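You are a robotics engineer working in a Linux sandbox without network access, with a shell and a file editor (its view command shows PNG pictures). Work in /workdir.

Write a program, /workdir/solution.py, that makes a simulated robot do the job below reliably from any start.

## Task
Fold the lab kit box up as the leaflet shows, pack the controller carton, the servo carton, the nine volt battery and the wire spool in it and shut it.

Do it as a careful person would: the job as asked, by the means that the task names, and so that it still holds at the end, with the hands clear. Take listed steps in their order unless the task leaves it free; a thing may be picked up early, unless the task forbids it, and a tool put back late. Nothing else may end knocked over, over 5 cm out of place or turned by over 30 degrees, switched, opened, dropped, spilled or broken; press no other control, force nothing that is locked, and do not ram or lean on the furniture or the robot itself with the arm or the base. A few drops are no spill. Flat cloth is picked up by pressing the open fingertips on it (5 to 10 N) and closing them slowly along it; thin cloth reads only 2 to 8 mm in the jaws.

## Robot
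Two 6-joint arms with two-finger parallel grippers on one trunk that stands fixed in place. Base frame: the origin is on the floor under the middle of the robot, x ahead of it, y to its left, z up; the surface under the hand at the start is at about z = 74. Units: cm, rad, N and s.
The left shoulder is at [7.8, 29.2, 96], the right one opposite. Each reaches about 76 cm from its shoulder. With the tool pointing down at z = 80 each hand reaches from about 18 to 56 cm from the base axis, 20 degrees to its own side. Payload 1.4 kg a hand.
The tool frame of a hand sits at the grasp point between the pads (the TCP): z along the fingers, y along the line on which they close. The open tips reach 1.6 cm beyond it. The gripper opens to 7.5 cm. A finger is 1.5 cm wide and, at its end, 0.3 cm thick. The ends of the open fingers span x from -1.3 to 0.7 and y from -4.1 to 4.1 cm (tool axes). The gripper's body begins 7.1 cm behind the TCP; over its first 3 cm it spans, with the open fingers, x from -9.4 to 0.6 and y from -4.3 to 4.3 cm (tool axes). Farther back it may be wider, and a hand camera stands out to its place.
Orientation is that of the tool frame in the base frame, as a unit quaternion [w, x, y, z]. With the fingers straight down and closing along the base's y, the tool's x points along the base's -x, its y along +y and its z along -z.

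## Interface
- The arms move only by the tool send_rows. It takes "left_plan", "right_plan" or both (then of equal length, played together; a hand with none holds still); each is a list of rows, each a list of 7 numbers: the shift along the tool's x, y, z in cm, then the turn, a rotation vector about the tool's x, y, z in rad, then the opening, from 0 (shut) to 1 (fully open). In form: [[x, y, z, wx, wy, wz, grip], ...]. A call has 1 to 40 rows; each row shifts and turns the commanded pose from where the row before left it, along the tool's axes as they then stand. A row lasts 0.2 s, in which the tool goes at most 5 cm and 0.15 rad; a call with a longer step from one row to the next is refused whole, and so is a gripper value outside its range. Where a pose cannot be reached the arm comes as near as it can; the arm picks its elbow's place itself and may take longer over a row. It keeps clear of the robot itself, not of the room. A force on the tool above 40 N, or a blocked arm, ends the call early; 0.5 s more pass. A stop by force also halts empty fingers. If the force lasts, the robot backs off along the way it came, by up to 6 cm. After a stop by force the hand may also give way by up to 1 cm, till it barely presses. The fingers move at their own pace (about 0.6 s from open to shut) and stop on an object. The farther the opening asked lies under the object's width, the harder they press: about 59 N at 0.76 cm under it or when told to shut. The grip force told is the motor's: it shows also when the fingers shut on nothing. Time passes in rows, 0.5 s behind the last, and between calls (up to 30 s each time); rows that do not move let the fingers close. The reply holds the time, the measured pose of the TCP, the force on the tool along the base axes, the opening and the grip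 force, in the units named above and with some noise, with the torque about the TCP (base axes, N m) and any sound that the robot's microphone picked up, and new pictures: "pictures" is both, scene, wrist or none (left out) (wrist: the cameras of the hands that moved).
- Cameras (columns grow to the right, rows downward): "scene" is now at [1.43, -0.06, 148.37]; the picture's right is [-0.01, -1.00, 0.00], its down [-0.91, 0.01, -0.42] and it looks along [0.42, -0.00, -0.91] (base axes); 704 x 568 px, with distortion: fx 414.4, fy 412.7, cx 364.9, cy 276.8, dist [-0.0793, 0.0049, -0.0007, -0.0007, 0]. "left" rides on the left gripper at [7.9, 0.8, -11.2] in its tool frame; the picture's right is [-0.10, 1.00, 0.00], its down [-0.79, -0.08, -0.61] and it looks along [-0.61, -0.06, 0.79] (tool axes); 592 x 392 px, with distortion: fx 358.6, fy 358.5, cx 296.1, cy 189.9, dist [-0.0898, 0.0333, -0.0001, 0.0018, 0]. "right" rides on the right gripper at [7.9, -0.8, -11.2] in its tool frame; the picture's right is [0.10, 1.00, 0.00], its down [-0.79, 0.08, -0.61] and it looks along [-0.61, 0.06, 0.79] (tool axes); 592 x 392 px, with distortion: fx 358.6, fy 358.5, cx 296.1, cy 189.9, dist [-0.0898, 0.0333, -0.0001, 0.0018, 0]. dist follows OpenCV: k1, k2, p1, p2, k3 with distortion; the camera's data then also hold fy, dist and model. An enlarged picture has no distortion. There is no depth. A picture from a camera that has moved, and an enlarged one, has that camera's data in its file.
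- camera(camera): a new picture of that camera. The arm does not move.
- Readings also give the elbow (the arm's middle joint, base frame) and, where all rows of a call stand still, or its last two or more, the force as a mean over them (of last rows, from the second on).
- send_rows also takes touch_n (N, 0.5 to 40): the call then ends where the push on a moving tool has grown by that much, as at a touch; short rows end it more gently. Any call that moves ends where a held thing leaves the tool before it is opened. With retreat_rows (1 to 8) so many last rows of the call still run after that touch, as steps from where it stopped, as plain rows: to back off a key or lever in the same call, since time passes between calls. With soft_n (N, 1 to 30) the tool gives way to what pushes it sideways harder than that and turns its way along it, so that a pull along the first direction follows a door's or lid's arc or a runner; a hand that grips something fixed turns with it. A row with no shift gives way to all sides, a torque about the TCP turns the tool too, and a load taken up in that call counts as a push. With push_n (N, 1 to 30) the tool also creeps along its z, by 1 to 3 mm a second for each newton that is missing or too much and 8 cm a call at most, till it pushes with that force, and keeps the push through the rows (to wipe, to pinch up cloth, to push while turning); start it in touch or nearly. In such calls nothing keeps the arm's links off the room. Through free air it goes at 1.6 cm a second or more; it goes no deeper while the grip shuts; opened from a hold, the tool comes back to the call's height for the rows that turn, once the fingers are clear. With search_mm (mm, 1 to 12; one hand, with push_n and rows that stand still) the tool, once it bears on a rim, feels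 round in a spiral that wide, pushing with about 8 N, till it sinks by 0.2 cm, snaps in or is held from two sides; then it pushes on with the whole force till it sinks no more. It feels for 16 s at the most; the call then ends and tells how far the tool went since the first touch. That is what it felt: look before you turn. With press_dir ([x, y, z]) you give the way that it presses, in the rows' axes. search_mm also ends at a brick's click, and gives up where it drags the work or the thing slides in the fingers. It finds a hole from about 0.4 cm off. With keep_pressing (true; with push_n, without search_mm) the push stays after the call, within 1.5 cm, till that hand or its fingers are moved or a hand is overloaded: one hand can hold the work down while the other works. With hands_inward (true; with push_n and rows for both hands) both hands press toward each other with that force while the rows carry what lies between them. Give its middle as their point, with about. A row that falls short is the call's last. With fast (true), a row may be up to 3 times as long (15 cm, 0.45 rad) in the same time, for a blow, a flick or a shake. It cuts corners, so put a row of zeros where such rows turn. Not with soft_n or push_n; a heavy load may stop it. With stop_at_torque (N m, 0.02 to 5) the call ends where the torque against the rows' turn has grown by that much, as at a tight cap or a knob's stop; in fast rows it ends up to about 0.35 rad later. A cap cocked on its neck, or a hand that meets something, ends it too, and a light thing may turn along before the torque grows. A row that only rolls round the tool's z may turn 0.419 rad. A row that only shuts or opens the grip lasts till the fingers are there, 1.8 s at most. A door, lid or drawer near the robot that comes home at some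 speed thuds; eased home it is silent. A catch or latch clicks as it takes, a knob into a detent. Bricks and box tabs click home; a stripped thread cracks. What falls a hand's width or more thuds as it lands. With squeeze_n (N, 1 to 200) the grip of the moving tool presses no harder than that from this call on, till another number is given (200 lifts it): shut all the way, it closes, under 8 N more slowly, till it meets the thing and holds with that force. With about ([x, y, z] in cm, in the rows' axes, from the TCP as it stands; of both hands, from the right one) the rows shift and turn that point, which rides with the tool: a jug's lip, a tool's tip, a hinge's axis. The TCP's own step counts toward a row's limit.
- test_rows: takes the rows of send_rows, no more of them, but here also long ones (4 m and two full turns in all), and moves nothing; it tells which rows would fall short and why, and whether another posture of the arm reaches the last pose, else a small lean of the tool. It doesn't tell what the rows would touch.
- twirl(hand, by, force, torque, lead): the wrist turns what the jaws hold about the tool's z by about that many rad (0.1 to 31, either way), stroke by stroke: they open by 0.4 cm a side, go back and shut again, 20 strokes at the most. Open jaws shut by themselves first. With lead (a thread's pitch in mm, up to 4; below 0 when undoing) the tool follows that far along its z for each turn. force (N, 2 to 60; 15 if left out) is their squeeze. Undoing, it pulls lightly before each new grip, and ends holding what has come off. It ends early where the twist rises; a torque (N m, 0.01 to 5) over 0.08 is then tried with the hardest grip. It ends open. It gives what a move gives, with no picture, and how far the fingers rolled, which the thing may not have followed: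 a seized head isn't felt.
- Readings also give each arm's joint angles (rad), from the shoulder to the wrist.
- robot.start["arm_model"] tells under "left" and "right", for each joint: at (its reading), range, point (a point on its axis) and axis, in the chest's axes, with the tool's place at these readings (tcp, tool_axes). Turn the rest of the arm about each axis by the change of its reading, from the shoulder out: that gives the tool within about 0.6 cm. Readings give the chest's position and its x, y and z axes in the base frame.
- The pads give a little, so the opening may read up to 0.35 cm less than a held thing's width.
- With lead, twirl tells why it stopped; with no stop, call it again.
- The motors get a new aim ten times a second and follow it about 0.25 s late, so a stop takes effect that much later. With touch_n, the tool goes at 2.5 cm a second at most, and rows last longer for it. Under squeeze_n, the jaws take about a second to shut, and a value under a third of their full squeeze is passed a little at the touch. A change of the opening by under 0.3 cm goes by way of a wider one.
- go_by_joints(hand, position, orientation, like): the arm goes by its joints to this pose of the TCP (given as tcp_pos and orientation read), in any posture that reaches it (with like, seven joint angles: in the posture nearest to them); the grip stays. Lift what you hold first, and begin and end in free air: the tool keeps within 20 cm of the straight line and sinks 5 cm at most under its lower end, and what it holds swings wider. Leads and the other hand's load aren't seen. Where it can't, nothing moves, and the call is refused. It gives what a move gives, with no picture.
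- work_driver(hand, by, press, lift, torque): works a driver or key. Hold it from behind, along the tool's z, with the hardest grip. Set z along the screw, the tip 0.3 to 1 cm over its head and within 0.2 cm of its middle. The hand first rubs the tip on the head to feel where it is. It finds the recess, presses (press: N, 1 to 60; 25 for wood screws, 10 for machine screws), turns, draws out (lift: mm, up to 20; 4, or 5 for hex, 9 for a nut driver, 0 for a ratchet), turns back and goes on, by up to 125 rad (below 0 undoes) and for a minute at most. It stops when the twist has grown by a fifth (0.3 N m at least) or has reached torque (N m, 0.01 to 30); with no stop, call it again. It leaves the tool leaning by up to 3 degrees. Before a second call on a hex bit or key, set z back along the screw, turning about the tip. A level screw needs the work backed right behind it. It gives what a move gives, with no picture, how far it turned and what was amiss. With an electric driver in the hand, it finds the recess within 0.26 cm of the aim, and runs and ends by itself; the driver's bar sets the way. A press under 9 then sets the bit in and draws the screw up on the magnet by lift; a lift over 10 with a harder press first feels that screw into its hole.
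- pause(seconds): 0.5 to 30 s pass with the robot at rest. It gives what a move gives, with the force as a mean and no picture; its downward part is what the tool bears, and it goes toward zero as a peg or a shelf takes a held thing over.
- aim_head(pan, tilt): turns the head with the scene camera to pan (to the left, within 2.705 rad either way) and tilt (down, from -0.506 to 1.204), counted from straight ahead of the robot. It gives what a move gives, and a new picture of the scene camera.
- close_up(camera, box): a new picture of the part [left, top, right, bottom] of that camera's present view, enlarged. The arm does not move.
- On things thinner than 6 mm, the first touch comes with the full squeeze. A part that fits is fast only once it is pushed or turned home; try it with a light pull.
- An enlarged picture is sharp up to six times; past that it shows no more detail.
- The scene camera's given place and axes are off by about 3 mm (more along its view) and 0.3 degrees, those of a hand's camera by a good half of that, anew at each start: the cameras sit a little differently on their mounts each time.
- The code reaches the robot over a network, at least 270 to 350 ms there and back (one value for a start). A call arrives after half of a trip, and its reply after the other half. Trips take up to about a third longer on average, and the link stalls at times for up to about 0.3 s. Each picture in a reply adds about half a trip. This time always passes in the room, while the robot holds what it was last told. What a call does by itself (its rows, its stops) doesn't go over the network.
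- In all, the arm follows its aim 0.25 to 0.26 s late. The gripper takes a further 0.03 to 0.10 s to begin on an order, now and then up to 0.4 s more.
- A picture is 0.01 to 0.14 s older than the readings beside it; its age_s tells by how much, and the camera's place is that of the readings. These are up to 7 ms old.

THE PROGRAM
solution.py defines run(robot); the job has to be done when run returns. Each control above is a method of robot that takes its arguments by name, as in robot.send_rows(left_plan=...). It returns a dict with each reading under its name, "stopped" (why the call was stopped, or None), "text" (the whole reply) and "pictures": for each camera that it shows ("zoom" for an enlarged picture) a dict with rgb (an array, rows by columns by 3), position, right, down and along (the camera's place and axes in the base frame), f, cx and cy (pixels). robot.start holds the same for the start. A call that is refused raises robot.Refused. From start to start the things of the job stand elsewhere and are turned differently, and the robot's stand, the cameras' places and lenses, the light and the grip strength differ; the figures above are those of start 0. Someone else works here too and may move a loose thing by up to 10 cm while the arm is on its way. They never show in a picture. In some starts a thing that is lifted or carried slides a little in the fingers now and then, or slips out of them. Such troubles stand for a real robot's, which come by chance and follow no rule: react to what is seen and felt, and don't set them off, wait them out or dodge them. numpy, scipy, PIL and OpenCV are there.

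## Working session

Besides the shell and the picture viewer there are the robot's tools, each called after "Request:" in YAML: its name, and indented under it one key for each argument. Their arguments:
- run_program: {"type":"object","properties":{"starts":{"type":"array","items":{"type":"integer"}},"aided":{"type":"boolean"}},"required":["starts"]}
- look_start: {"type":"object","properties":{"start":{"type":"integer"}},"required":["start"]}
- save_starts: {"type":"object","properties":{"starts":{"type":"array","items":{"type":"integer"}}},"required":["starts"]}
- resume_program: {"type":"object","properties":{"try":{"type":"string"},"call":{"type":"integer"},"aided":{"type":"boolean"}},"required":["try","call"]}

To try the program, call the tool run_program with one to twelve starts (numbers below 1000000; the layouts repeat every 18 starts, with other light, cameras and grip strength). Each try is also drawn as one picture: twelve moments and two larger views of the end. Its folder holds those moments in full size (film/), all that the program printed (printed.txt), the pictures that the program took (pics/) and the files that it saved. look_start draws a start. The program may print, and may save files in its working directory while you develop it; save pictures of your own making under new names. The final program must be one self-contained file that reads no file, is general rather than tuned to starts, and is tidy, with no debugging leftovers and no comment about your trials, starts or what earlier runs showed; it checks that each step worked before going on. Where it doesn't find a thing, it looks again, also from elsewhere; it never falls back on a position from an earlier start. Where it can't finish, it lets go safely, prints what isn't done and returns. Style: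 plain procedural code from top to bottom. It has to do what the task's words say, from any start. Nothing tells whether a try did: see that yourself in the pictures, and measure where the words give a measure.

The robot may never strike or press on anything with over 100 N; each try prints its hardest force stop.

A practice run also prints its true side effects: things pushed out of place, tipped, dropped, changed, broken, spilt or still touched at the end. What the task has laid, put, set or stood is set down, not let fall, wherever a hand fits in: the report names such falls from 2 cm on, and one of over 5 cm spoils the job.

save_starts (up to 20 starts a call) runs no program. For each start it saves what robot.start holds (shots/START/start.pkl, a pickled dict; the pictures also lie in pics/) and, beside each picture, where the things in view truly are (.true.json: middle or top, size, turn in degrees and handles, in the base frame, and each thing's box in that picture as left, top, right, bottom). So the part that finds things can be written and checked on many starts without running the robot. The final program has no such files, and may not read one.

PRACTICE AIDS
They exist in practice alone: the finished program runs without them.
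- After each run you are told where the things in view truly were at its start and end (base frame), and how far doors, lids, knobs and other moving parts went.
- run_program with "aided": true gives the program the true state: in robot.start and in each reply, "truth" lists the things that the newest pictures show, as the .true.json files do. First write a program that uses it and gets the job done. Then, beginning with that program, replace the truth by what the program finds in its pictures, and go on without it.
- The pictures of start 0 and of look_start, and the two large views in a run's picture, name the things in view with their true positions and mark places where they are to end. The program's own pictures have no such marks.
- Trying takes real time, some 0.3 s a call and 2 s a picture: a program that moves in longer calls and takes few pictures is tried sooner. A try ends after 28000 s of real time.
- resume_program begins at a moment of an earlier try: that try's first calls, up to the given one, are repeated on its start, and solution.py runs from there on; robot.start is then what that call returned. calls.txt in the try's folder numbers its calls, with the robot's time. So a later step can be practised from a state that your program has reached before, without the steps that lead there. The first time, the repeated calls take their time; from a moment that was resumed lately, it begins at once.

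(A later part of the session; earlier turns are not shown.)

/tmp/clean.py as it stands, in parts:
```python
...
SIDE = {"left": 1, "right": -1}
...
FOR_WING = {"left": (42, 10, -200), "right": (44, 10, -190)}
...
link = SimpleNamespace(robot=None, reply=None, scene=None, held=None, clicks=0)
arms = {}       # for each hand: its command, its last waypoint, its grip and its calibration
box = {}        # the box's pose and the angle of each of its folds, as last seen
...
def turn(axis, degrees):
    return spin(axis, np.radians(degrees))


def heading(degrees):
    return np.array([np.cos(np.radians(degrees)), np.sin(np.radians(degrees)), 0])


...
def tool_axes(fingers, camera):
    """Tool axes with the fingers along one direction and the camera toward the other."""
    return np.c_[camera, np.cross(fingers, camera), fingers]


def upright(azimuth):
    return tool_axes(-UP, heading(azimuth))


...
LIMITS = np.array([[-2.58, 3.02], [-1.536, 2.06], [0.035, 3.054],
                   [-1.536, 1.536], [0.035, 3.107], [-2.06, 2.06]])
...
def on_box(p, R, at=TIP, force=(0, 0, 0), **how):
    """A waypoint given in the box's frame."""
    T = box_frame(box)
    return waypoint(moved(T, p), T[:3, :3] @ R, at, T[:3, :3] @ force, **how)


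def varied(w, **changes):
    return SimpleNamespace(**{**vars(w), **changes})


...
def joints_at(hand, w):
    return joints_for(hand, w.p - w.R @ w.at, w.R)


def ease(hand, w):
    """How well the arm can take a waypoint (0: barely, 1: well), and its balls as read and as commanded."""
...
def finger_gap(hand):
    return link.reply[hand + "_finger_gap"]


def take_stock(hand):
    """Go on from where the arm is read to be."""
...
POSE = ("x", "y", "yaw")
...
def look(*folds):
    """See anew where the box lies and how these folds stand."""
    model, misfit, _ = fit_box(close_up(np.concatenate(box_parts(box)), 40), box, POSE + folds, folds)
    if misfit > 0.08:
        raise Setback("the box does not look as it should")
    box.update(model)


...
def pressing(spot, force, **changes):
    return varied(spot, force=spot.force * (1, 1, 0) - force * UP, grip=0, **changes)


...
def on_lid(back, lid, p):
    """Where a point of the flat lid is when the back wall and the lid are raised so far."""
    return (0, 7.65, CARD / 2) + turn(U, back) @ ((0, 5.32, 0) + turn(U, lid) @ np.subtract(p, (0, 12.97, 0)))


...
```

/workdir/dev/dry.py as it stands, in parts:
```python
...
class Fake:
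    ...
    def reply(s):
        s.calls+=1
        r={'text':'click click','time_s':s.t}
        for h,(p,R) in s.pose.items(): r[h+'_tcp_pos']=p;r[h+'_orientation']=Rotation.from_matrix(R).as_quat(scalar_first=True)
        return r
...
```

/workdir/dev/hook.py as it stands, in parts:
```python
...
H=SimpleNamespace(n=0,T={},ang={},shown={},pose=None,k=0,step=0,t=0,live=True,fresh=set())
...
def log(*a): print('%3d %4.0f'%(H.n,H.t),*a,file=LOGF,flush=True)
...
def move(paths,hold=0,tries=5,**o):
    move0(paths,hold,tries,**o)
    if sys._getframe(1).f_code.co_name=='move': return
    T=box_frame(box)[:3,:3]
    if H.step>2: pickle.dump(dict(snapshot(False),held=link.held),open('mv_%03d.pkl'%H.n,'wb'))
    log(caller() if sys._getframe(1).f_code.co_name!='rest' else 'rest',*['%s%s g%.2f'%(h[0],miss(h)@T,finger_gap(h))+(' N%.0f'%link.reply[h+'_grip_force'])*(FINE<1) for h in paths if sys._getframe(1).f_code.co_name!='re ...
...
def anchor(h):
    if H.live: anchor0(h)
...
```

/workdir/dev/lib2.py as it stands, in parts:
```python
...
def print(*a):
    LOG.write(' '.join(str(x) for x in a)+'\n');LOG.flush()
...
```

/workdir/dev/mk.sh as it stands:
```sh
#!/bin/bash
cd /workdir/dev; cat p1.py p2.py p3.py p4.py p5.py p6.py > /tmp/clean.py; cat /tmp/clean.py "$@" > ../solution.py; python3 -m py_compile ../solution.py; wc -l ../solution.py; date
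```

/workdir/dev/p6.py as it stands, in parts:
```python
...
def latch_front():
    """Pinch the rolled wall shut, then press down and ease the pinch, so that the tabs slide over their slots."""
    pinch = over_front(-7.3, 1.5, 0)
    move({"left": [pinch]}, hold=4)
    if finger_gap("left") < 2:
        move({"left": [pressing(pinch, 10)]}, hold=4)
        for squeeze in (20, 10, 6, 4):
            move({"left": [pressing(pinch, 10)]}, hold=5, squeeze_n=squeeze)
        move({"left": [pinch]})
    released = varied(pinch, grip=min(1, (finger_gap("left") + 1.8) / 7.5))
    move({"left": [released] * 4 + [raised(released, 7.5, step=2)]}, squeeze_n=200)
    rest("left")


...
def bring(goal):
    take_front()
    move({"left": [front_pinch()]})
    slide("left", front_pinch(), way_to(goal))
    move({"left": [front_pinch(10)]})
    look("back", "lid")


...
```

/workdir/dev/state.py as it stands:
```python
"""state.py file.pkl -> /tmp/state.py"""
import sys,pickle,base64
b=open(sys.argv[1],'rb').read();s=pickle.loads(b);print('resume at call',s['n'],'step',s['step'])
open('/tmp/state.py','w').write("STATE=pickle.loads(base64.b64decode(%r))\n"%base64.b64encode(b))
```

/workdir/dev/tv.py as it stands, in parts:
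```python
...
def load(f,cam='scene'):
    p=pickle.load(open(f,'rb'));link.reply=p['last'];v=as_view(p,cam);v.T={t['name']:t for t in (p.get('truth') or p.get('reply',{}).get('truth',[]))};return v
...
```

```bash
cd /workdir; cat runs/068_start24/log.txt | cut -c1-190
```

```text
226  631 EXP:1688 l[ 0.1 -0.5  1.1] g0.86 N59 | inner=108.9 front=89.9 rim=71.3 lfe=89.6 rfe=89.6 back=0.5 rbe=87.8 lbe=88.5 rs=90.0 ls=90.1 box[  36.9    4.4 -180.     1. ]
227  634 EXP:1689 l[ 0.3 -0.7  0.7] g0.85 N59 | inner=108.0 rim=72.2 back=-0.0
228  636 EXP:1691 l[ 0.3 -0.7  0.7] g0.86 N26 | 
229  638 EXP:1691 l[ 0.5 -1.1 -0.1] g0.86 N27 | inner=104.2 rim=76.2 box[ 36.7   5.1 180.    0. ]
230  640 EXP:1692 l[ 0.7 -1.2 -0.2] g0.84 N53 | inner=103.4 rim=77.0
231  643 EXP:1693 l[ 0.7 -1.2 -0.2] g0.91 N10 | 
232  645 EXP:1694 l[ 0.7 -1.2 -0.2] g0.84 N60 | 
233  648 EXP:1695 l[ 0.7 -1.2 -0.2] g2.26 N0 | inner=101.9
234  650 EXP:1696 l[ 0.6 -1.3 -0.3] g0.86 N59 | inner=103.3 front=90.4
235  652 EXP:1698 l[ 0.6 -1.3 -0.3] g0.90 N20 | 
236  654 EXP:1698 l[ 0.6 -1.3 -0.3] g0.92 N13 | 
237  656 EXP:1698 l[ 0.6 -1.3 -0.3] g0.94 N7 | inner=102.8 rim=77.6
238  658 EXP:1698 l[ 0.6 -1.3 -0.3] g0.94 N7 | 
```

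```bash
cd /workdir; awk '/STEP 10/{f=1} /STEP 12/{exit} f' runs/067_start16/log.txt | cut -c1-170; awk '/STEP 18/{f=1} f' runs/067_start16/log.txt | cut -c1-200 | head -40
```

```text
264  764 STEP 10 fold_wing left
265  770 take_front:1332 l[ 0.1 -0.1 -0.2] g0.88 | 
266  771 bring:1337 l[ 0.2  0.1 -0. ] g0.88 | box[ 36.8   3.3 179.    0. ]
267  774 slide:1011 l[ 0.  -0.2 -0. ] g0.88 | box[ 41.9  10.  160.    1. ]
268  776 bring:1339 l[ 0.1 -0.3 -0.2] g0.88 | 
269  776 LOOK misfit 0.005 err [0.2 0.  0. ] back 26/26 lid 8/14?  cpu 3.5 | 
270  786 fold_wing:1395 r[-0.  -0.1  0.2] g0.20 | lid=7
272  798 fold_wing:1397 r[ 0.2  0.2 -0.4] g0.22 | lw=153 lid=11 flap=-19
273  802 fold_wing:1399 r[-0.   0.1  0.1] g2.60 | lw=90 lid=7 flap=-8
274  806 clear_of_lid:1344 r[ 0.3 -0.3  0.3] g2.60 | back=24
275  808 rest | 
276  808 LOOK misfit 0.006 err [ 0.2 -0.  -0.1] back 25/24 lid 4/7? lw 89/90?  cpu 5.2 | 
276  808 STEP 11 fold_wing right
277  815 take_front:1332 l[ 0.1 -0.2 -0.2] g0.88 | 
278  816 bring:1337 l[ 0.1 -0.3  0.1] g0.88 | 
279  818 slide:1011 l[ 0.  -0.   0.1] g0.88 | box[ 43.8   9.8 170.    1. ]
280  820 bring:1339 l[-0.1 -0.1 -0.2] g0.88 | 
281  820 LOOK misfit 0.006 err [ 0.2 -0.1 -0.3] back 26/24 lid 4/7?  cpu 3.8 | 
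282  839 fold_wing:1395 r[ 0.2  0.  -0. ] g0.70 | rw=20
284  849 fold_wing:1397 r[ 0.3  0.2 -0.4] g0.32 | rw=145 lid=2 flap=-18 box[ 44.1   9.9 170.    0. ]
285  853 fold_wing:1399 r[-0.1 -0.1  0. ] g2.59 | rw=85 lid=4 flap=-1
286  857 clear_of_lid:1344 r[ 0.2 -0.1  0.1] g2.59 | 
287  859 rest | 
288  859 LOOK misfit 0.004 err [ 0.2 -0.  -0.1] back 23/25 lid 6/4? rw 88/85?  cpu 2.5 | 
387 1135 STEP 18 shut_lid
388 1144 shut_lid:1482 l[-0.3  0.2  0.1] g1.45 | 
389 1144 LOOK misfit 0.009 err [ 0.2 -0.   0. ]  cpu 1.7 | 
390 1149 shut_lid:1484 l[ 0.1  0.1 -0.4] g1.56 | 
391 1153 shut_lid:1485 r[ 0.1 -0.2 -0.1] g0.00 | 
392 1158 push_lid:1480 r[ 0.1 -0.3 -0.1] g0.00 | back=85 lid=17
393 1162 push_lid:1480 r[-0.  -0.4  3.9] g0.00 | back=91 rbe=99 rw=82 lid=40 box[ 39.1   4.1 174.    7. ]
394 1166 shut_lid:1489 l[-0.1 -1.6 -0.8] g2.46 | rbe=104 flap=85 box[ 39.6   6.  172.    0. ]
395 1169 shut_lid:1491 r[-0.3 -0.6  5.3] g0.00 l[-0.4 -1.6 -0.6] g2.87 | rw=80 flap=72 box[ 39.8   6.9 172.    0. ]
396 1171 shut_lid:1493 l[-0.1 -0.1 -0.2] g2.83 | box[ 40.3   8.8 173.    0. ]
397 1174 rest | lbe=104
398 1177 shut_lid:1495 r[-1.3 -2.2  5.3] g0.00 | box[ 40.8  11.  174.    0. ]
399 1180 shut_lid:1496 r[-1.1 -1.9  4.6] g0.00 | 
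400 1184 shut_lid:1497 r[ 0.3  0.3 -0.4] g0.00 | lbe=91 back=72 rbe=89 lid=26
401 1187 rest | 
403 1193 LOOK BAD misfit 0.101 err [ 0.1 -0.1 -0.9] lid 11/26? back 53/72? flap 29/71  cpu 11.4 | 
403 1193 SETBACK shut_lid:1501 the box does not look as it should
403 1193 STEP 18 recover
407 1207 LOOK BAD misfit 0.089 err [ 0.2 -0.  -0.5] back 47/72? lid 18/26? flap 28/71  cpu 11.4 | 
407 1207 SETBACK recover:1525 the box does not look as it should
407 1207 STEP 18 recover
411 1223 LOOK BAD misfit 0.084 err [ 0.2 -0.  -0.2] back 44/72? lid 22/26? flap 26/71  cpu 9.7 | 
411 1223 SETBACK recover:1525 the box does not look as it should
411 1223 STEP 18 recover
415 1237 LOOK BAD misfit 0.089 err [ 0.2 -0.  -0.4] back 47/72? lid 18/26? flap 28/71  cpu 9.6 | 
415 1237 SETBACK recover:1525 the box does not look as it should
415 1237 STEP 18 recover
419 1251 LOOK misfit 0.072 err [ 0.2 -0.  -0.2] back 43/72? lid 23/26? flap 68/71  cpu 10.2 | 
419 1251 END {'ls': 90, 'rfe': 90, 'lfe': 90, 'lbe': 91, 'rs': 89, 'rim': 91, 'inner': 88, 'front': 90, 'back': 72, 'lw': 89, 'rbe': 89, 'rw': 78, 'lid': 26, 'flap': 71}
```

```bash
cd /workdir; for s in 7 8 9 13 14 20 24 28 30 33 35; do echo == $s; awk '/STEP 18/{f=1} f' runs/067_start$s/log.txt | grep -E "push_lid" | tail -1 | cut -c1-200; done; grep -h "END" runs/067*/log.txt | cut -c10-250
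```

```text
== 7
319  962 push_lid:1480 r[ 0.2 -0.3 -0.1] g0.02 | back=90 rw=88 lid=60
== 8
339 1002 push_lid:1480 r[ 0.3 -0.1 -0.7] g0.00 | back=90 lid=63 rw=87
== 9
344 1047 push_lid:1480 r[-0.1 -0.4 -0.4] g0.01 | back=90 lid=63
== 13
339 1007 push_lid:1480 r[ 0.4 -0.2 -0.4] g0.00 | back=90 lid=62
== 14
338 1014 push_lid:1480 r[ 0.3  0.  -0.3] g0.02 | back=90 lid=61
== 20
342 1030 push_lid:1480 r[ 0.3 -0.2 -0.6] g0.01 | back=90 lid=63
== 24
440 1305 push_lid:1480 r[ 0.2 -0.3 -0.3] g0.00 | back=90 rw=88 lid=62
== 28
319  973 push_lid:1480 r[ 0.1 -0.3 -0.1] g0.04 | back=90 rbe=90 lid=61 rw=88
== 30
375 1113 push_lid:1480 r[ 0.3 -0.2 -0.5] g0.00 | back=90 lid=62
== 33
420 1236 push_lid:1480 r[ 0.1 -0.4 -0.1] g0.00 | back=90 lid=61
== 35
364 1059 push_lid:1480 r[ 0.2 -0.3 -0.8] g0.00 | back=90 lid=64
END {'lfe': 90, 'rs': 90, 'rfe': 90, 'rim': 89, 'front': 90, 'rbe': 90, 'ls': 90, 'inner': 90, 'back': 88, 'rw': 88, 'lid': 93, 'lbe': 90, 'lw': 89, 'flap': 87}
END {'ls': 90, 'lfe': 90, 'lbe': 90, 'front': 90, 'rfe': 90, 'rim': 90, 'inner': 89, 'rs': 90, 'back': 88, 'lw': 89, 'rbe': 90, 'lid': 93, 'rw': 88, 'flap': 87}
END {'ls': 90, 'rfe': 90, 'lfe': 90, 'lbe': 91, 'rs': 89, 'rim': 91, 'inner': 88, 'front': 90, 'back': 72, 'lw': 89, 'rbe': 89, 'rw': 78, 'lid': 26, 'flap': 71}
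END {'rim': 91, 'inner': 88, 'front': 90, 'ls': 90, 'rfe': 90, 'lbe': 90, 'rs': 90, 'lfe': 90, 'lw': 89, 'back': 88, 'rbe': 90, 'lid': 93, 'rw': 88, 'flap': 87}
END {'ls': 89, 'lfe': 87, 'rs': 90, 'rbe': 90, 'lbe': 88, 'rfe': 90, 'front': 90, 'rim': 88, 'back': 88, 'inner': 91, 'rw': 88, 'lid': 92, 'lw': 89, 'flap': 88}
END {'lfe': 90, 'inner': 90, 'rim': 89, 'front': 90, 'ls': 90, 'rfe': 90, 'lbe': 90, 'back': 88, 'rs': 90, 'rbe': 90, 'lw': 89, 'lid': 93, 'rw': 88, 'flap': 87}
END {'rs': 90, 'rfe': 90, 'front': 90, 'rim': 89, 'inner': 90, 'rbe': 90, 'back': 88, 'lfe': 90, 'ls': 90, 'rw': 88, 'lbe': 90, 'lw': 89, 'lid': 93, 'flap': 87}
END {'rbe': 90, 'rs': 90, 'inner': 91, 'rim': 88, 'front': 90, 'rw': 88, 'back': 88, 'rfe': 90, 'lfe': 90, 'lid': 93, 'lbe': 88, 'flap': 87, 'ls': 89, 'lw': 89}
END {'rfe': 90, 'rs': 90, 'rim': 89, 'front': 90, 'inner': 90, 'lfe': 90, 'ls': 90, 'rbe': 90, 'back': 88, 'lbe': 90, 'rw': 88, 'lid': 92, 'lw': 88, 'flap': 87}
END {'lfe': 90, 'rs': 90, 'rfe': 90, 'ls': 90, 'rbe': 90, 'front': 90, 'rim': 90, 'lbe': 90, 'inner': 90, 'back': 88, 'rw': 88, 'lid': 93, 'lw': 89, 'flap': 87}
END {'lbe': 88, 'ls': 89, 'rfe': 90, 'rim': 89, 'inner': 90, 'front': 90, 'back': 88, 'lw': 90, 'lfe': 90, 'rs': 90, 'rbe': 90, 'lid': 93, 'rw': 88, 'flap': 87}
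END {'ls': 90, 'lfe': 90, 'front': 90, 'lbe': 88, 'rim': 90, 'inner': 89, 'rs': 90, 'back': 88, 'rbe': 90, 'rfe': 90, 'rw': 88, 'lid': 93, 'lw': 88, 'flap': 87}
```

```bash
cd /workdir; for s in 7 8 9 13 14 16 20 24 28 30 33 35; do awk '/STEP 11/{f=1} /STEP 12/{exit} f' runs/067_start$s/log.txt | grep -E "fold_wing:139[579]|NOTE" | sed -E 's/^ *[0-9]+ +[0-9]+ +fold_wing:139.//; s/box.*//' | tr '\n' ' ' | cut -c1-220; echo; done; grep -h "latch_front:1258" runs/067*/log.txt | grep -o "g[0-9.]* N[0-9]*" | tr '\n' ' '
```

```text
 r[ 0.1  0.  -0.2] g0.61 | rw=23  r[ 0.   0.3 -0.4] g0.33 | rw=145 lid=3 flap=-18  r[-0.1  0.1 -0.1] g2.63 | rw=85 lid=5 flap=-1 

 r[ 0.1  0.1 -0.1] g0.37 | rw=28  r[ 0.2  0.3 -0.4] g0.29 | lid=3 rw=146 flap=-18  r[0.1 0.1 0.1] g2.62 | rw=85 flap=-1 

 r[ 0.2 -0.  -0. ] g0.54 | rw=23 lid=5  r[-0.2  0.3 -0.2] g0.27 | rw=148 flap=-18  r[-0.2  0.1  0.1] g2.62 | rw=87 flap=-1 

 r[ 0.3  0.1 -0.1] g0.73 | rw=19  r[ 0.2  0.3 -0.2] g0.27 | rw=148 lid=4 flap=-18  r[-0.   0.1  0.1] g2.58 | rw=87 flap=-1 

 r[0.3 0.3 0.1] g0.56 | rw=23  r[-0.2  0.4 -0.3] g0.30 | lid=5 rw=148 flap=-19  r[0.  0.4 0.1] g2.58 | rw=87 flap=-1 

 r[ 0.2  0.  -0. ] g0.70 | rw=20  r[ 0.3  0.2 -0.4] g0.32 | rw=145 lid=2 flap=-18   r[-0.1 -0.1  0. ] g2.59 | rw=85 lid=4 flap=-1 

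 r[0.1 0.  0. ] g0.24 | lid=6 rw=31  r[ 0.1  0.3 -0.3] g0.26 | rw=147 flap=-19  r[ 0.   0.2 -0.1] g2.60 | rw=86 flap=-1 

 r[ 0.2 -0.   0. ] g0.57 | rw=23  r[ 0.3  0.2 -0.4] g0.31 | rw=145 lid=1 flap=-21  r[-0.1  0.1  0.1] g2.60 | rw=85 lid=4 flap=-9 

 r[0.1 0.1 0.1] g0.66 | rw=21  r[-0.1  0.3 -0.3] g0.31 | lid=3 rw=145 flap=-18   r[-0.3  0.1  0.1] g2.61 | rw=85 flap=-0 

 r[ 0.2  0.1 -0.2] g0.66 | rw=20  r[ 0.1  0.3 -0.2] g0.25 | rw=148 flap=-18  r[-0.1  0.1  0.2] g2.61 | rw=87 flap=-1 

 r[ 0.1 -0.1  0.2] g0.50 | rw=24  r[ 0.   0.3 -0.2] g0.29 | rw=146 lid=4 flap=-18  r[-0.2 -0.2  0.2] g2.62 | rw=86 flap=-1 

 r[ 0.2 -0.  -0.2] g0.62 | rw=21  r[ 0.1  0.1 -0.3] g0.28 | rw=147 lid=4 flap=-23  r[ 0.   0.  -0.1] g2.60 | rw=86 flap=-10 

g0.86 N53 g0.86 N55 g1.37 N43 g0.89 N38 g0.87 N54 g0.88 N22 g0.84 N60 g0.87 N40 g0.86 N33 g0.86 N37 g0.82 N59 g0.81 N55 g0.89 N20 g0.83 N58 g0.86 N41 g0.87 N32 g0.83 N30 g0.87 N56 g0.83 N39 g0.86 N50 g0.82 N52 g0.89 N24 g0.85 N40 g0.84 N55 
```

```bash
cd /workdir/dev; cat > /tmp/k.py <<'E'
import pickle,sys
exec(open('/tmp/clean.py').read())
s=pickle.load(open('/workdir/runs/067_start16/mv_280.pkl','rb'))
box.update(s['box'])
for h,a in s['arms'].items(): arms[h]=SimpleNamespace(**dict(a,last=SimpleNamespace(**a['last'])))
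back,lid=24,6
def on_wing(s,angle,pitch,away=0,radius=2.9,v=22.8):
    c, n, _ = heading(angle); M = turn(U, back + lid); out = M @ (s * c, 0, n)
    return on_box(on_lid(back, lid, (9.19 * s, v + away, 0)) + radius * out, tool_axes(M @ -V, -out) @ turn(V, pitch))
np.set_printoptions(precision=2,suppress=True,linewidth=200)
for pose in ((44,10,-190),(44,10,-185),(45,10,-190),(44,12,-190)):
  box.update(zip(POSE,pose))
  for pitch in (0,5,10,15):
    print(pose,pitch,np.array([ease('right',on_wing(1,32,pitch,5.5,2.56))[0]]+[ease('right',on_wing(1,a,pitch))[0] for a in (32,60,90,120,140,157,165,170)]+[ease('right',on_wing(1,92,pitch,5.5))[0]]))
box.update(zip(POSE,(44,10,-190)))
for a in (32,90,157,165): print(a,joints_at('right',on_wing(1,a,0)),joints_at('right',on_wing(1,a,10)))
print(LIMITS.T)
E
python3 /tmp/k.py
```

```text
(44, 10, -190) 0 [1.38 0.52 2.31 3.62 4.73 4.24 3.97 4.01 4.09 3.94]
(44, 10, -190) 5 [0.98 0.25 2.44 4.11 5.29 4.8  4.42 4.26 4.16 4.37]
(44, 10, -190) 10 [0.66 0.   2.63 4.63 5.65 4.95 4.4  4.15 4.01 4.82]
(44, 10, -190) 15 [ 0.46 -0.24  2.89  5.17  6.03  5.16  4.45  4.14  3.94  5.28]
(44, 10, -185) 0 [-1.18  1.71  3.4   4.44  4.35  4.2   4.08  4.04  4.01  3.98]
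(44, 10, -185) 5 [-1.01  1.34  3.36  5.19  4.79  4.43  4.13  4.    3.92  4.76]
(44, 10, -185) 10 [1.09 1.   3.39 5.6  5.26 4.71 4.25 4.04 3.91 5.53]
(44, 10, -185) 15 [1.36 0.67 3.49 6.04 5.74 5.02 4.43 4.15 3.98 6.29]
(45, 10, -190) 0 [1.26 1.03 2.64 3.96 4.92 4.68 4.5  4.43 4.39 4.27]
(45, 10, -190) 5 [1.28 0.73 2.75 4.45 5.25 4.77 4.4  4.24 4.15 4.7 ]
(45, 10, -190) 10 [0.94 0.46 2.93 4.96 5.62 4.93 4.39 4.15 4.   5.14]
(45, 10, -190) 15 [0.72 0.2  3.17 5.49 6.01 5.15 4.45 4.14 3.94 5.6 ]
(44, 12, -190) 0 [1.28 0.52 2.46 3.73 4.79 4.24 3.97 4.01 4.09 3.82]
(44, 12, -190) 5 [0.94 0.25 2.65 4.26 5.44 4.89 4.63 4.45 4.35 4.31]
(44, 12, -190) 10 [0.72 0.01 2.89 4.81 5.87 5.12 4.53 4.27 4.11 4.82]
(44, 12, -190) 15 [ 0.61 -0.24  3.2   5.39  6.2   5.26  4.51  4.18  3.98  5.34]
32 [ 0.43  0.09  2.91 -0.63  0.74 -1.59] [ 0.59  0.01  2.96 -0.68  1.03 -1.45]
90 [ 0.34  0.11  2.62 -0.29  0.68 -0.67] [ 0.42  0.08  2.5  -0.02  0.84 -0.7 ]
157 [ 0.17  0.42  2.39 -0.18  0.58  0.27] [0.18 0.51 2.14 0.26 0.56 0.04]
165 [ 0.15  0.45  2.38 -0.18  0.57  0.38] [0.16 0.55 2.13 0.27 0.53 0.14]
[[-2.58 -1.54  0.04 -1.54  0.04 -2.06]
 [ 3.02  2.06  3.05  1.54  3.11  2.06]]
```

```bash
cd /workdir/dev; python3 state.py ../runs/067_start16/mv_280.pkl; cat > /tmp/x.py <<'E'
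FINE=0.9
def EXP():
    for h in SIDE: take_stock(h)
    anchor("right")
    look("back","lid")
    s, back, lid = 1, box["back"], box["lid"]
    def on_wing(angle, grip, away=0, radius=2.9, step=1, swing=False, pitch=0, v=22.8):
        c, n, _ = heading(angle)
        M = turn(U, back + lid)
        out = M @ (s * c, 0, n)
        return on_box(on_lid(back, lid, (9.19 * s, v + away, 0)) + radius * out,
                      tool_axes(M @ -V, -out) @ turn(V, pitch), grip=grip, step=step, swing=swing)
    start=32
    wide, radius = 0.6 + start / 100, 3.2 - start / 50
    move({"right": [on_box((0, 36, 24), upright(0), step=4.5, swing=True), on_wing(start, wide, 5.5, radius, 4, True),
                    on_wing(start, wide, 0, radius, 1.5)] + [on_wing(start, grip) for grip in (0.5, 0.3, 0.2, 0)]}, hold=3)
    move({"right": [on_wing(a, 0) for a in np.linspace(start, 157, 10)[1:]]}, hold=5)
    move({"right": [on_wing(165, 0)]}, hold=5)
    move({"right": [on_wing(a, 0) for a in (140,120,100,90)]+[on_wing(90,0.3)]*3})
    for how in (dict(radius=3.5),dict(v=24.2),dict(pitch=10),dict(radius=3.4,v=23.8)):
        log(how)
        move({"right": [on_wing(90,0.3,**how)]*2+[on_wing(90,0,**how)]},hold=4)
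        move({"right": [on_wing(a, 0,**how) for a in (105,120,135,147,157)]}, hold=5)
        move({"right": [on_wing(163, 0,**how)]}, hold=5)
        move({"right": [on_wing(a, 0,**how) for a in (140,120,100,90)]+[on_wing(90,0.3,**how)]*3})
E
./mk.sh hook.py /tmp/state.py /tmp/x.py
```

```text
resume at call 280 step 11
1709 ../solution.py
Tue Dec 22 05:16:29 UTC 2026
```

Request:
resume_program:
  try: "067_start16"
  call: 280
  aided: true

```text
start 16: the program crashed; ended at 840 s after 8 calls; force stops 0; side effects: kit box front is still touched; kit box inner is still touched; picture: runs/069_start16/film.png
truly, at the start (base frame, cm): lab kit box middle [39.3, -4.5, 74.1], turned -69.0 degrees; controller carton middle [34.2, 14.1, 75.0], turned -178.0 degrees; lab kit box inside top [39.5, -4.5, 74.3], turned -69.0 degrees; servo carton middle [27.8, 23.7, 75.0], turned -111.0 degrees; nine volt battery middle [41.7, -41.6, 74.8], turned 132.0 degrees; wire spool middle [26.9, -29.3, 75.0], turned -98.0 degrees; lab kit box left side middle [34.9, 7.0, 74.1], turned to 0.0 degrees (shut 90.0, open 0.0); lab kit box right front ear middle [34.1, -19.7, 74.1], turned to -0.0 degrees (shut 90.0, open 0.0); lab kit box left front ear middle [25.4, 3.3, 74.1], turned to -0.0 degrees (shut 90.0, open 0.0); lab kit box left back ear middle [44.5, 10.6, 74.1], turned to 0.0 degrees (shut 90.0, open 0.0); lab kit box right side middle [43.7, -16.0, 74.1], turned to 0.0 degrees (shut 90.0, open 0.0); lab kit box wall top middle [26.9, -9.3, 74.1], turned to -0.0 degrees (shut 90.0, open 0.0); lab kit box inner wall middle [24.1, -10.3, 74.1], turned to -0.0 degrees (shut 90.0, open 0.0); lab kit box front wall middle [29.7, -8.2, 74.1],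 turned to -0.0 degrees (shut 90.0, open 0.0); lab kit box back wall middle [49.0, -0.9, 74.1], turned to -0.0 degrees (shut 90.0, open 0.0); lab kit box left lid wing middle [54.4, 13.2, 74.1], turned to 0.0 degrees (shut 90.0, open 0.0)
truly, at the end (base frame, cm): lab kit box middle [43.2, 9.1, 74.2], turned 170.0 degrees; controller carton middle [43.1, 39.6, 75.0], turned -178.0 degrees; lab kit box inside top [43.2, 8.9, 74.3], turned 170.0 degrees; servo carton middle [30.9, 39.6, 75.0], turned -110.0 degrees; wire spool middle [31.0, -40.7, 75.0], turned -98.0 degrees; lab kit box wall top middle [44.5, 16.3, 79.5], turned to 91.3 degrees (shut 90.0, open 0.0); lab kit box inner wall middle [44.4, 16.0, 76.8], turned to 89.2 degrees (shut 90.0, open 0.0); lab kit box front wall middle [44.5, 16.6, 76.8], turned to 89.5 degrees (shut 90.0, open 0.0); lab kit box left front ear middle [51.1, 15.1, 76.8], turned to 89.6 degrees (shut 90.0, open 0.0); lab kit box right front ear middle [37.9, 17.5, 76.8], turned to 89.6 degrees (shut 90.0, open 0.0); lab kit box lid flap middle [38.0, -19.9, 74.2], turned to 0.0 degrees (shut 90.0, open 0.0); lab kit box left side middle [52.7, 7.4, 76.8], turned to 90.1 degrees (shut 90.0, open 0.0); lab kit box lid middle [39.6, -10.7, 74.2], turned to 0.0 degrees (shut 90.0, open 0.0); lab kit box right side middle [33.7, 10.8, 76.8], turned to 90.0 degrees (shut 90.0, open 0.0); lab kit box right lid wing middle [28.5, -9.1, 74.2], turned to 0.1 degrees (shut 90.0, open 0.0); lab kit box left back ear middle [48.5, 0.6, 76.8], turned to 88.1 degrees (shut 90.0, open 0.0)
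truly, parts that move: lab kit box left side turns from 90 (shut) to 0 (open) degrees: 0 at the start, 0 to 160.6 on the way, 90.1 at the end; lab kit box right front ear turns from 90 (shut) to 0 (open) degrees: -0 at the start, -75.6 to 141.6 on the way, 89.6 at the end; lab kit box left front ear turns from 90 (shut) to 0 (open) degrees: -0 at the start, -77.2 to 142.3 on the way, 89.6 at the end; lab kit box left back ear turns from 90 (shut) to 0 (open) degrees: 0 at the start, -77.1 to 157.5 on the way, 88.1 at the end; lab kit box right side turns from 90 (shut) to 0 (open) degrees: 0 at the start, 0 to 160.1 on the way, 90 at the end; lab kit box wall top turns from 90 (shut) to 0 (open) degrees: -0 at the start, -0 to 97.9 on the way, 91.3 at the end; lab kit box inner wall turns from 90 (shut) to 0 (open) degrees: -0 at the start, -0 to 111.3 on the way, 89.2 at the end; lab kit box front wall turns from 90 (shut) to 0 (open) degrees: -0 at the start, -0.1 to 90.7 on the way, 89.5 at the end
Traceback (most recent call last):
  File "solution.py", line 1680, in run
    link.robot,link.reply=Proxy(robot),robot.start;restore(STATE);H.step=STATE['step'];H.live=True;EXP();return
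                                                                                                   ~~~^^
  File "solution.py", line 1699, in EXP
    move({"right": [on_box((0, 36, 24), upright(0), step=4.5, swing=True), on_wing(start, wide, 5.5, radius, 4, True),
    ~~~~^^^^^^^^^^^^^^^^^^^^^^^^^^^^^^^^^^^^^^^^^^^^^^^^^^^^^^^^^^^^^^^^^^^^^^^^^^^^^^^^^^^^^^^^^^^^^^^^^^^^^^^^^^^^^^
  File "solution.py", line 1619, in move
    move0(paths,hold,tries,**o)
    ~~~~~^^^^^^^^^^^^^^^^^^^^^^
  File "solution.py", line 357, in move
    return move({**kept, **rest}, hold, tries - 1, **options)
  File "solution.py", line 1619, in move
    move0(paths,hold,tries,**o)
    ~~~~~^^^^^^^^^^^^^^^^^^^^^^
  File "solution.py", line 357, in move
    return move({**kept, **rest}, hold, tries - 1, **options)
  File "solution.py", line 1619, in move
    move0(paths,hold,tries,**o)
    ~~~~~^^^^^^^^^^^^^^^^^^^^^^
  File "solution.py", line 357, in move
    return move({**kept, **rest}, hold, tries - 1, **options)
  File "solution.py", line 1619, in move
    move0(paths,hold,tries,**o)
    ~~~~~^^^^^^^^^^^^^^^^^^^^^^
  File "solution.py", line 357, in move
    return move({**kept, **rest}, hold, tries - 1, **options)
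  File "solution.py", line 1619, in move
    move0(paths,hold,tries,**o)
    ~~~~~^^^^^^^^^^^^^^^^^^^^^^
  File "solution.py", line 357, in move
    return move({**kept, **rest}, hold, tries - 1, **options)
  File "solution.py", line 1619, in move
    move0(paths,hold,tries,**o)
    ~~~~~^^^^^^^^^^^^^^^^^^^^^^
  File "solution.py", line 351, in move
    raise Setback("an arm was stopped again and again")
<run_path>.Setback: an arm was stopped again and again
```

```bash
cd /workdir; cat runs/069_start16/log.txt | cut -c1-190
```

```text
282  816 LOOK misfit 0.017 err [ 0.2  0.  -0.5] back 11/-0 lid -13/nan?  cpu 6.3 | rim=91.3 inner=89.2 front=89.8 lfe=89.6 rfe=89.6 ls=90.1 rs=90.0 lbe=88.1 rbe=87.9 box[ 43.1   9.1 170.    
283  830    NOTE EXP:1699 the right forearm leant on something, up to 44 N / hardest press of base, trunk or arm so far: 42 N / stopped in row 34 (right hand): the arm was blocked (forearm o
284  832    NOTE EXP:1699 the right forearm leant on something, up to 32 N / hardest press of base, trunk or arm so far: 42 N / stopped in row 5 (right hand): the arm was blocked (forearm on
285  834    NOTE EXP:1699 the right forearm leant on something, up to 32 N / hardest press of base, trunk or arm so far: 42 N / stopped in row 4 (right hand): the arm was blocked (forearm on
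286  836    NOTE EXP:1699 the right forearm leant on something, up to 27 N / hardest press of base, trunk or arm so far: 42 N / stopped in row 3 (right hand): the arm was blocked (forearm on
287  838    NOTE EXP:1699 the right forearm leant on something, up to 19 N / hardest press of base, trunk or arm so far: 42 N / stopped in row 4 (right hand): the arm was blocked (forearm on
288  840    NOTE EXP:1699 the right forearm leant on something, up to 41 N / hardest press of base, trunk or arm so far: 42 N / stopped in row 5 (right hand): the arm was blocked (forearm on
288  840 SETBACK EXP:1699 an arm was stopped again and again
```

```bash
cd /workdir/dev; mkdir -p old/v067; cp p?.py old/v067/; python3 - <<'E'
s=open('p6.py').read()
old=s[s.index('    if finger_gap("left") < 2:\n        move({"left": [pressing(pinch, 10)]}, hold=4)'):s.index('    released = varied(pinch')]
new='''    for _ in range(4 if finger_gap("left") < 2 else 0):
        move({"left": [varied(pinch, grip=0.07)]}, hold=3, squeeze_n=200)
        move({"left": [pinch, pressing(pinch, 10)]}, hold=4)
        for squeeze in (20, 10, 6, 4):
            move({"left": [pressing(pinch, 10)]}, hold=5, squeeze_n=squeeze)
        if link.reply["left_grip_force"] < 12 and finger_gap("left") < 1.2:
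            break
    move({"left": [pinch]})
'''
s=s.replace(old,new);open('p6.py','w').write(s)
E
cat > /tmp/x.py <<'E'
_l=latch_front
def latch_front():
    global FINE
    FINE=0.9;_l();FINE=2
STOP=11
_fw=fold_wing
def fold_wing(side):
    global FINE
    if side=="left": H.step+=1;return
    H.step+=1
    bring(FOR_WING[side]);FINE=0.9
    s, back, lid = 1, box["back"], box["lid"]
    def on_wing(angle, grip, away=0, radius=2.9, step=1, swing=False, pitch=0, v=22.8):
        c, n, _ = heading(angle)
        M = turn(U, back + lid)
        out = M @ (s * c, 0, n)
        return on_box(on_lid(back, lid, (9.19 * s, v + away, 0)) + radius * out,
                      tool_axes(M @ -V, -out) @ turn(V, pitch), grip=grip, step=step, swing=swing)
    start=32
    wide, radius = 0.6 + start / 100, 3.2 - start / 50
    move({"right": [on_box((0, 36, 24), upright(0), step=4.5, swing=True), on_wing(start, wide, 5.5, radius, 4, True),
                    on_wing(start, wide, 0, radius, 1.5)] + [on_wing(start, grip) for grip in (0.5, 0.3, 0.2, 0)]}, hold=3)
    move({"right": [on_wing(a, 0) for a in np.linspace(start, 157, 10)[1:]]}, hold=5)
    move({"right": [on_wing(165, 0)]}, hold=5)
    move({"right": [on_wing(a, 0) for a in (140,120,100,90)]+[on_wing(90,0.3)]*3})
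    for how in (dict(radius=3.5),dict(v=24.2),dict(pitch=10),dict(radius=3.4,v=23.8)):
        log('VAR',how)
        move({"right": [on_wing(90,0.3,**how)]*2+[on_wing(90,0,**how)]},hold=4)
        move({"right": [on_wing(a, 0,**how) for a in (105,120,135,147,157)]}, hold=5)
        move({"right": [on_wing(163, 0,**how)]}, hold=5)
        move({"right": [on_wing(a, 0,**how) for a in (140,120,100,90)]+[on_wing(90,0.3,**how)]*3})
    raise StopIteration
E
./mk.sh hook.py /tmp/x.py
```

```text
1718 ../solution.py
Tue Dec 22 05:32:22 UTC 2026
```

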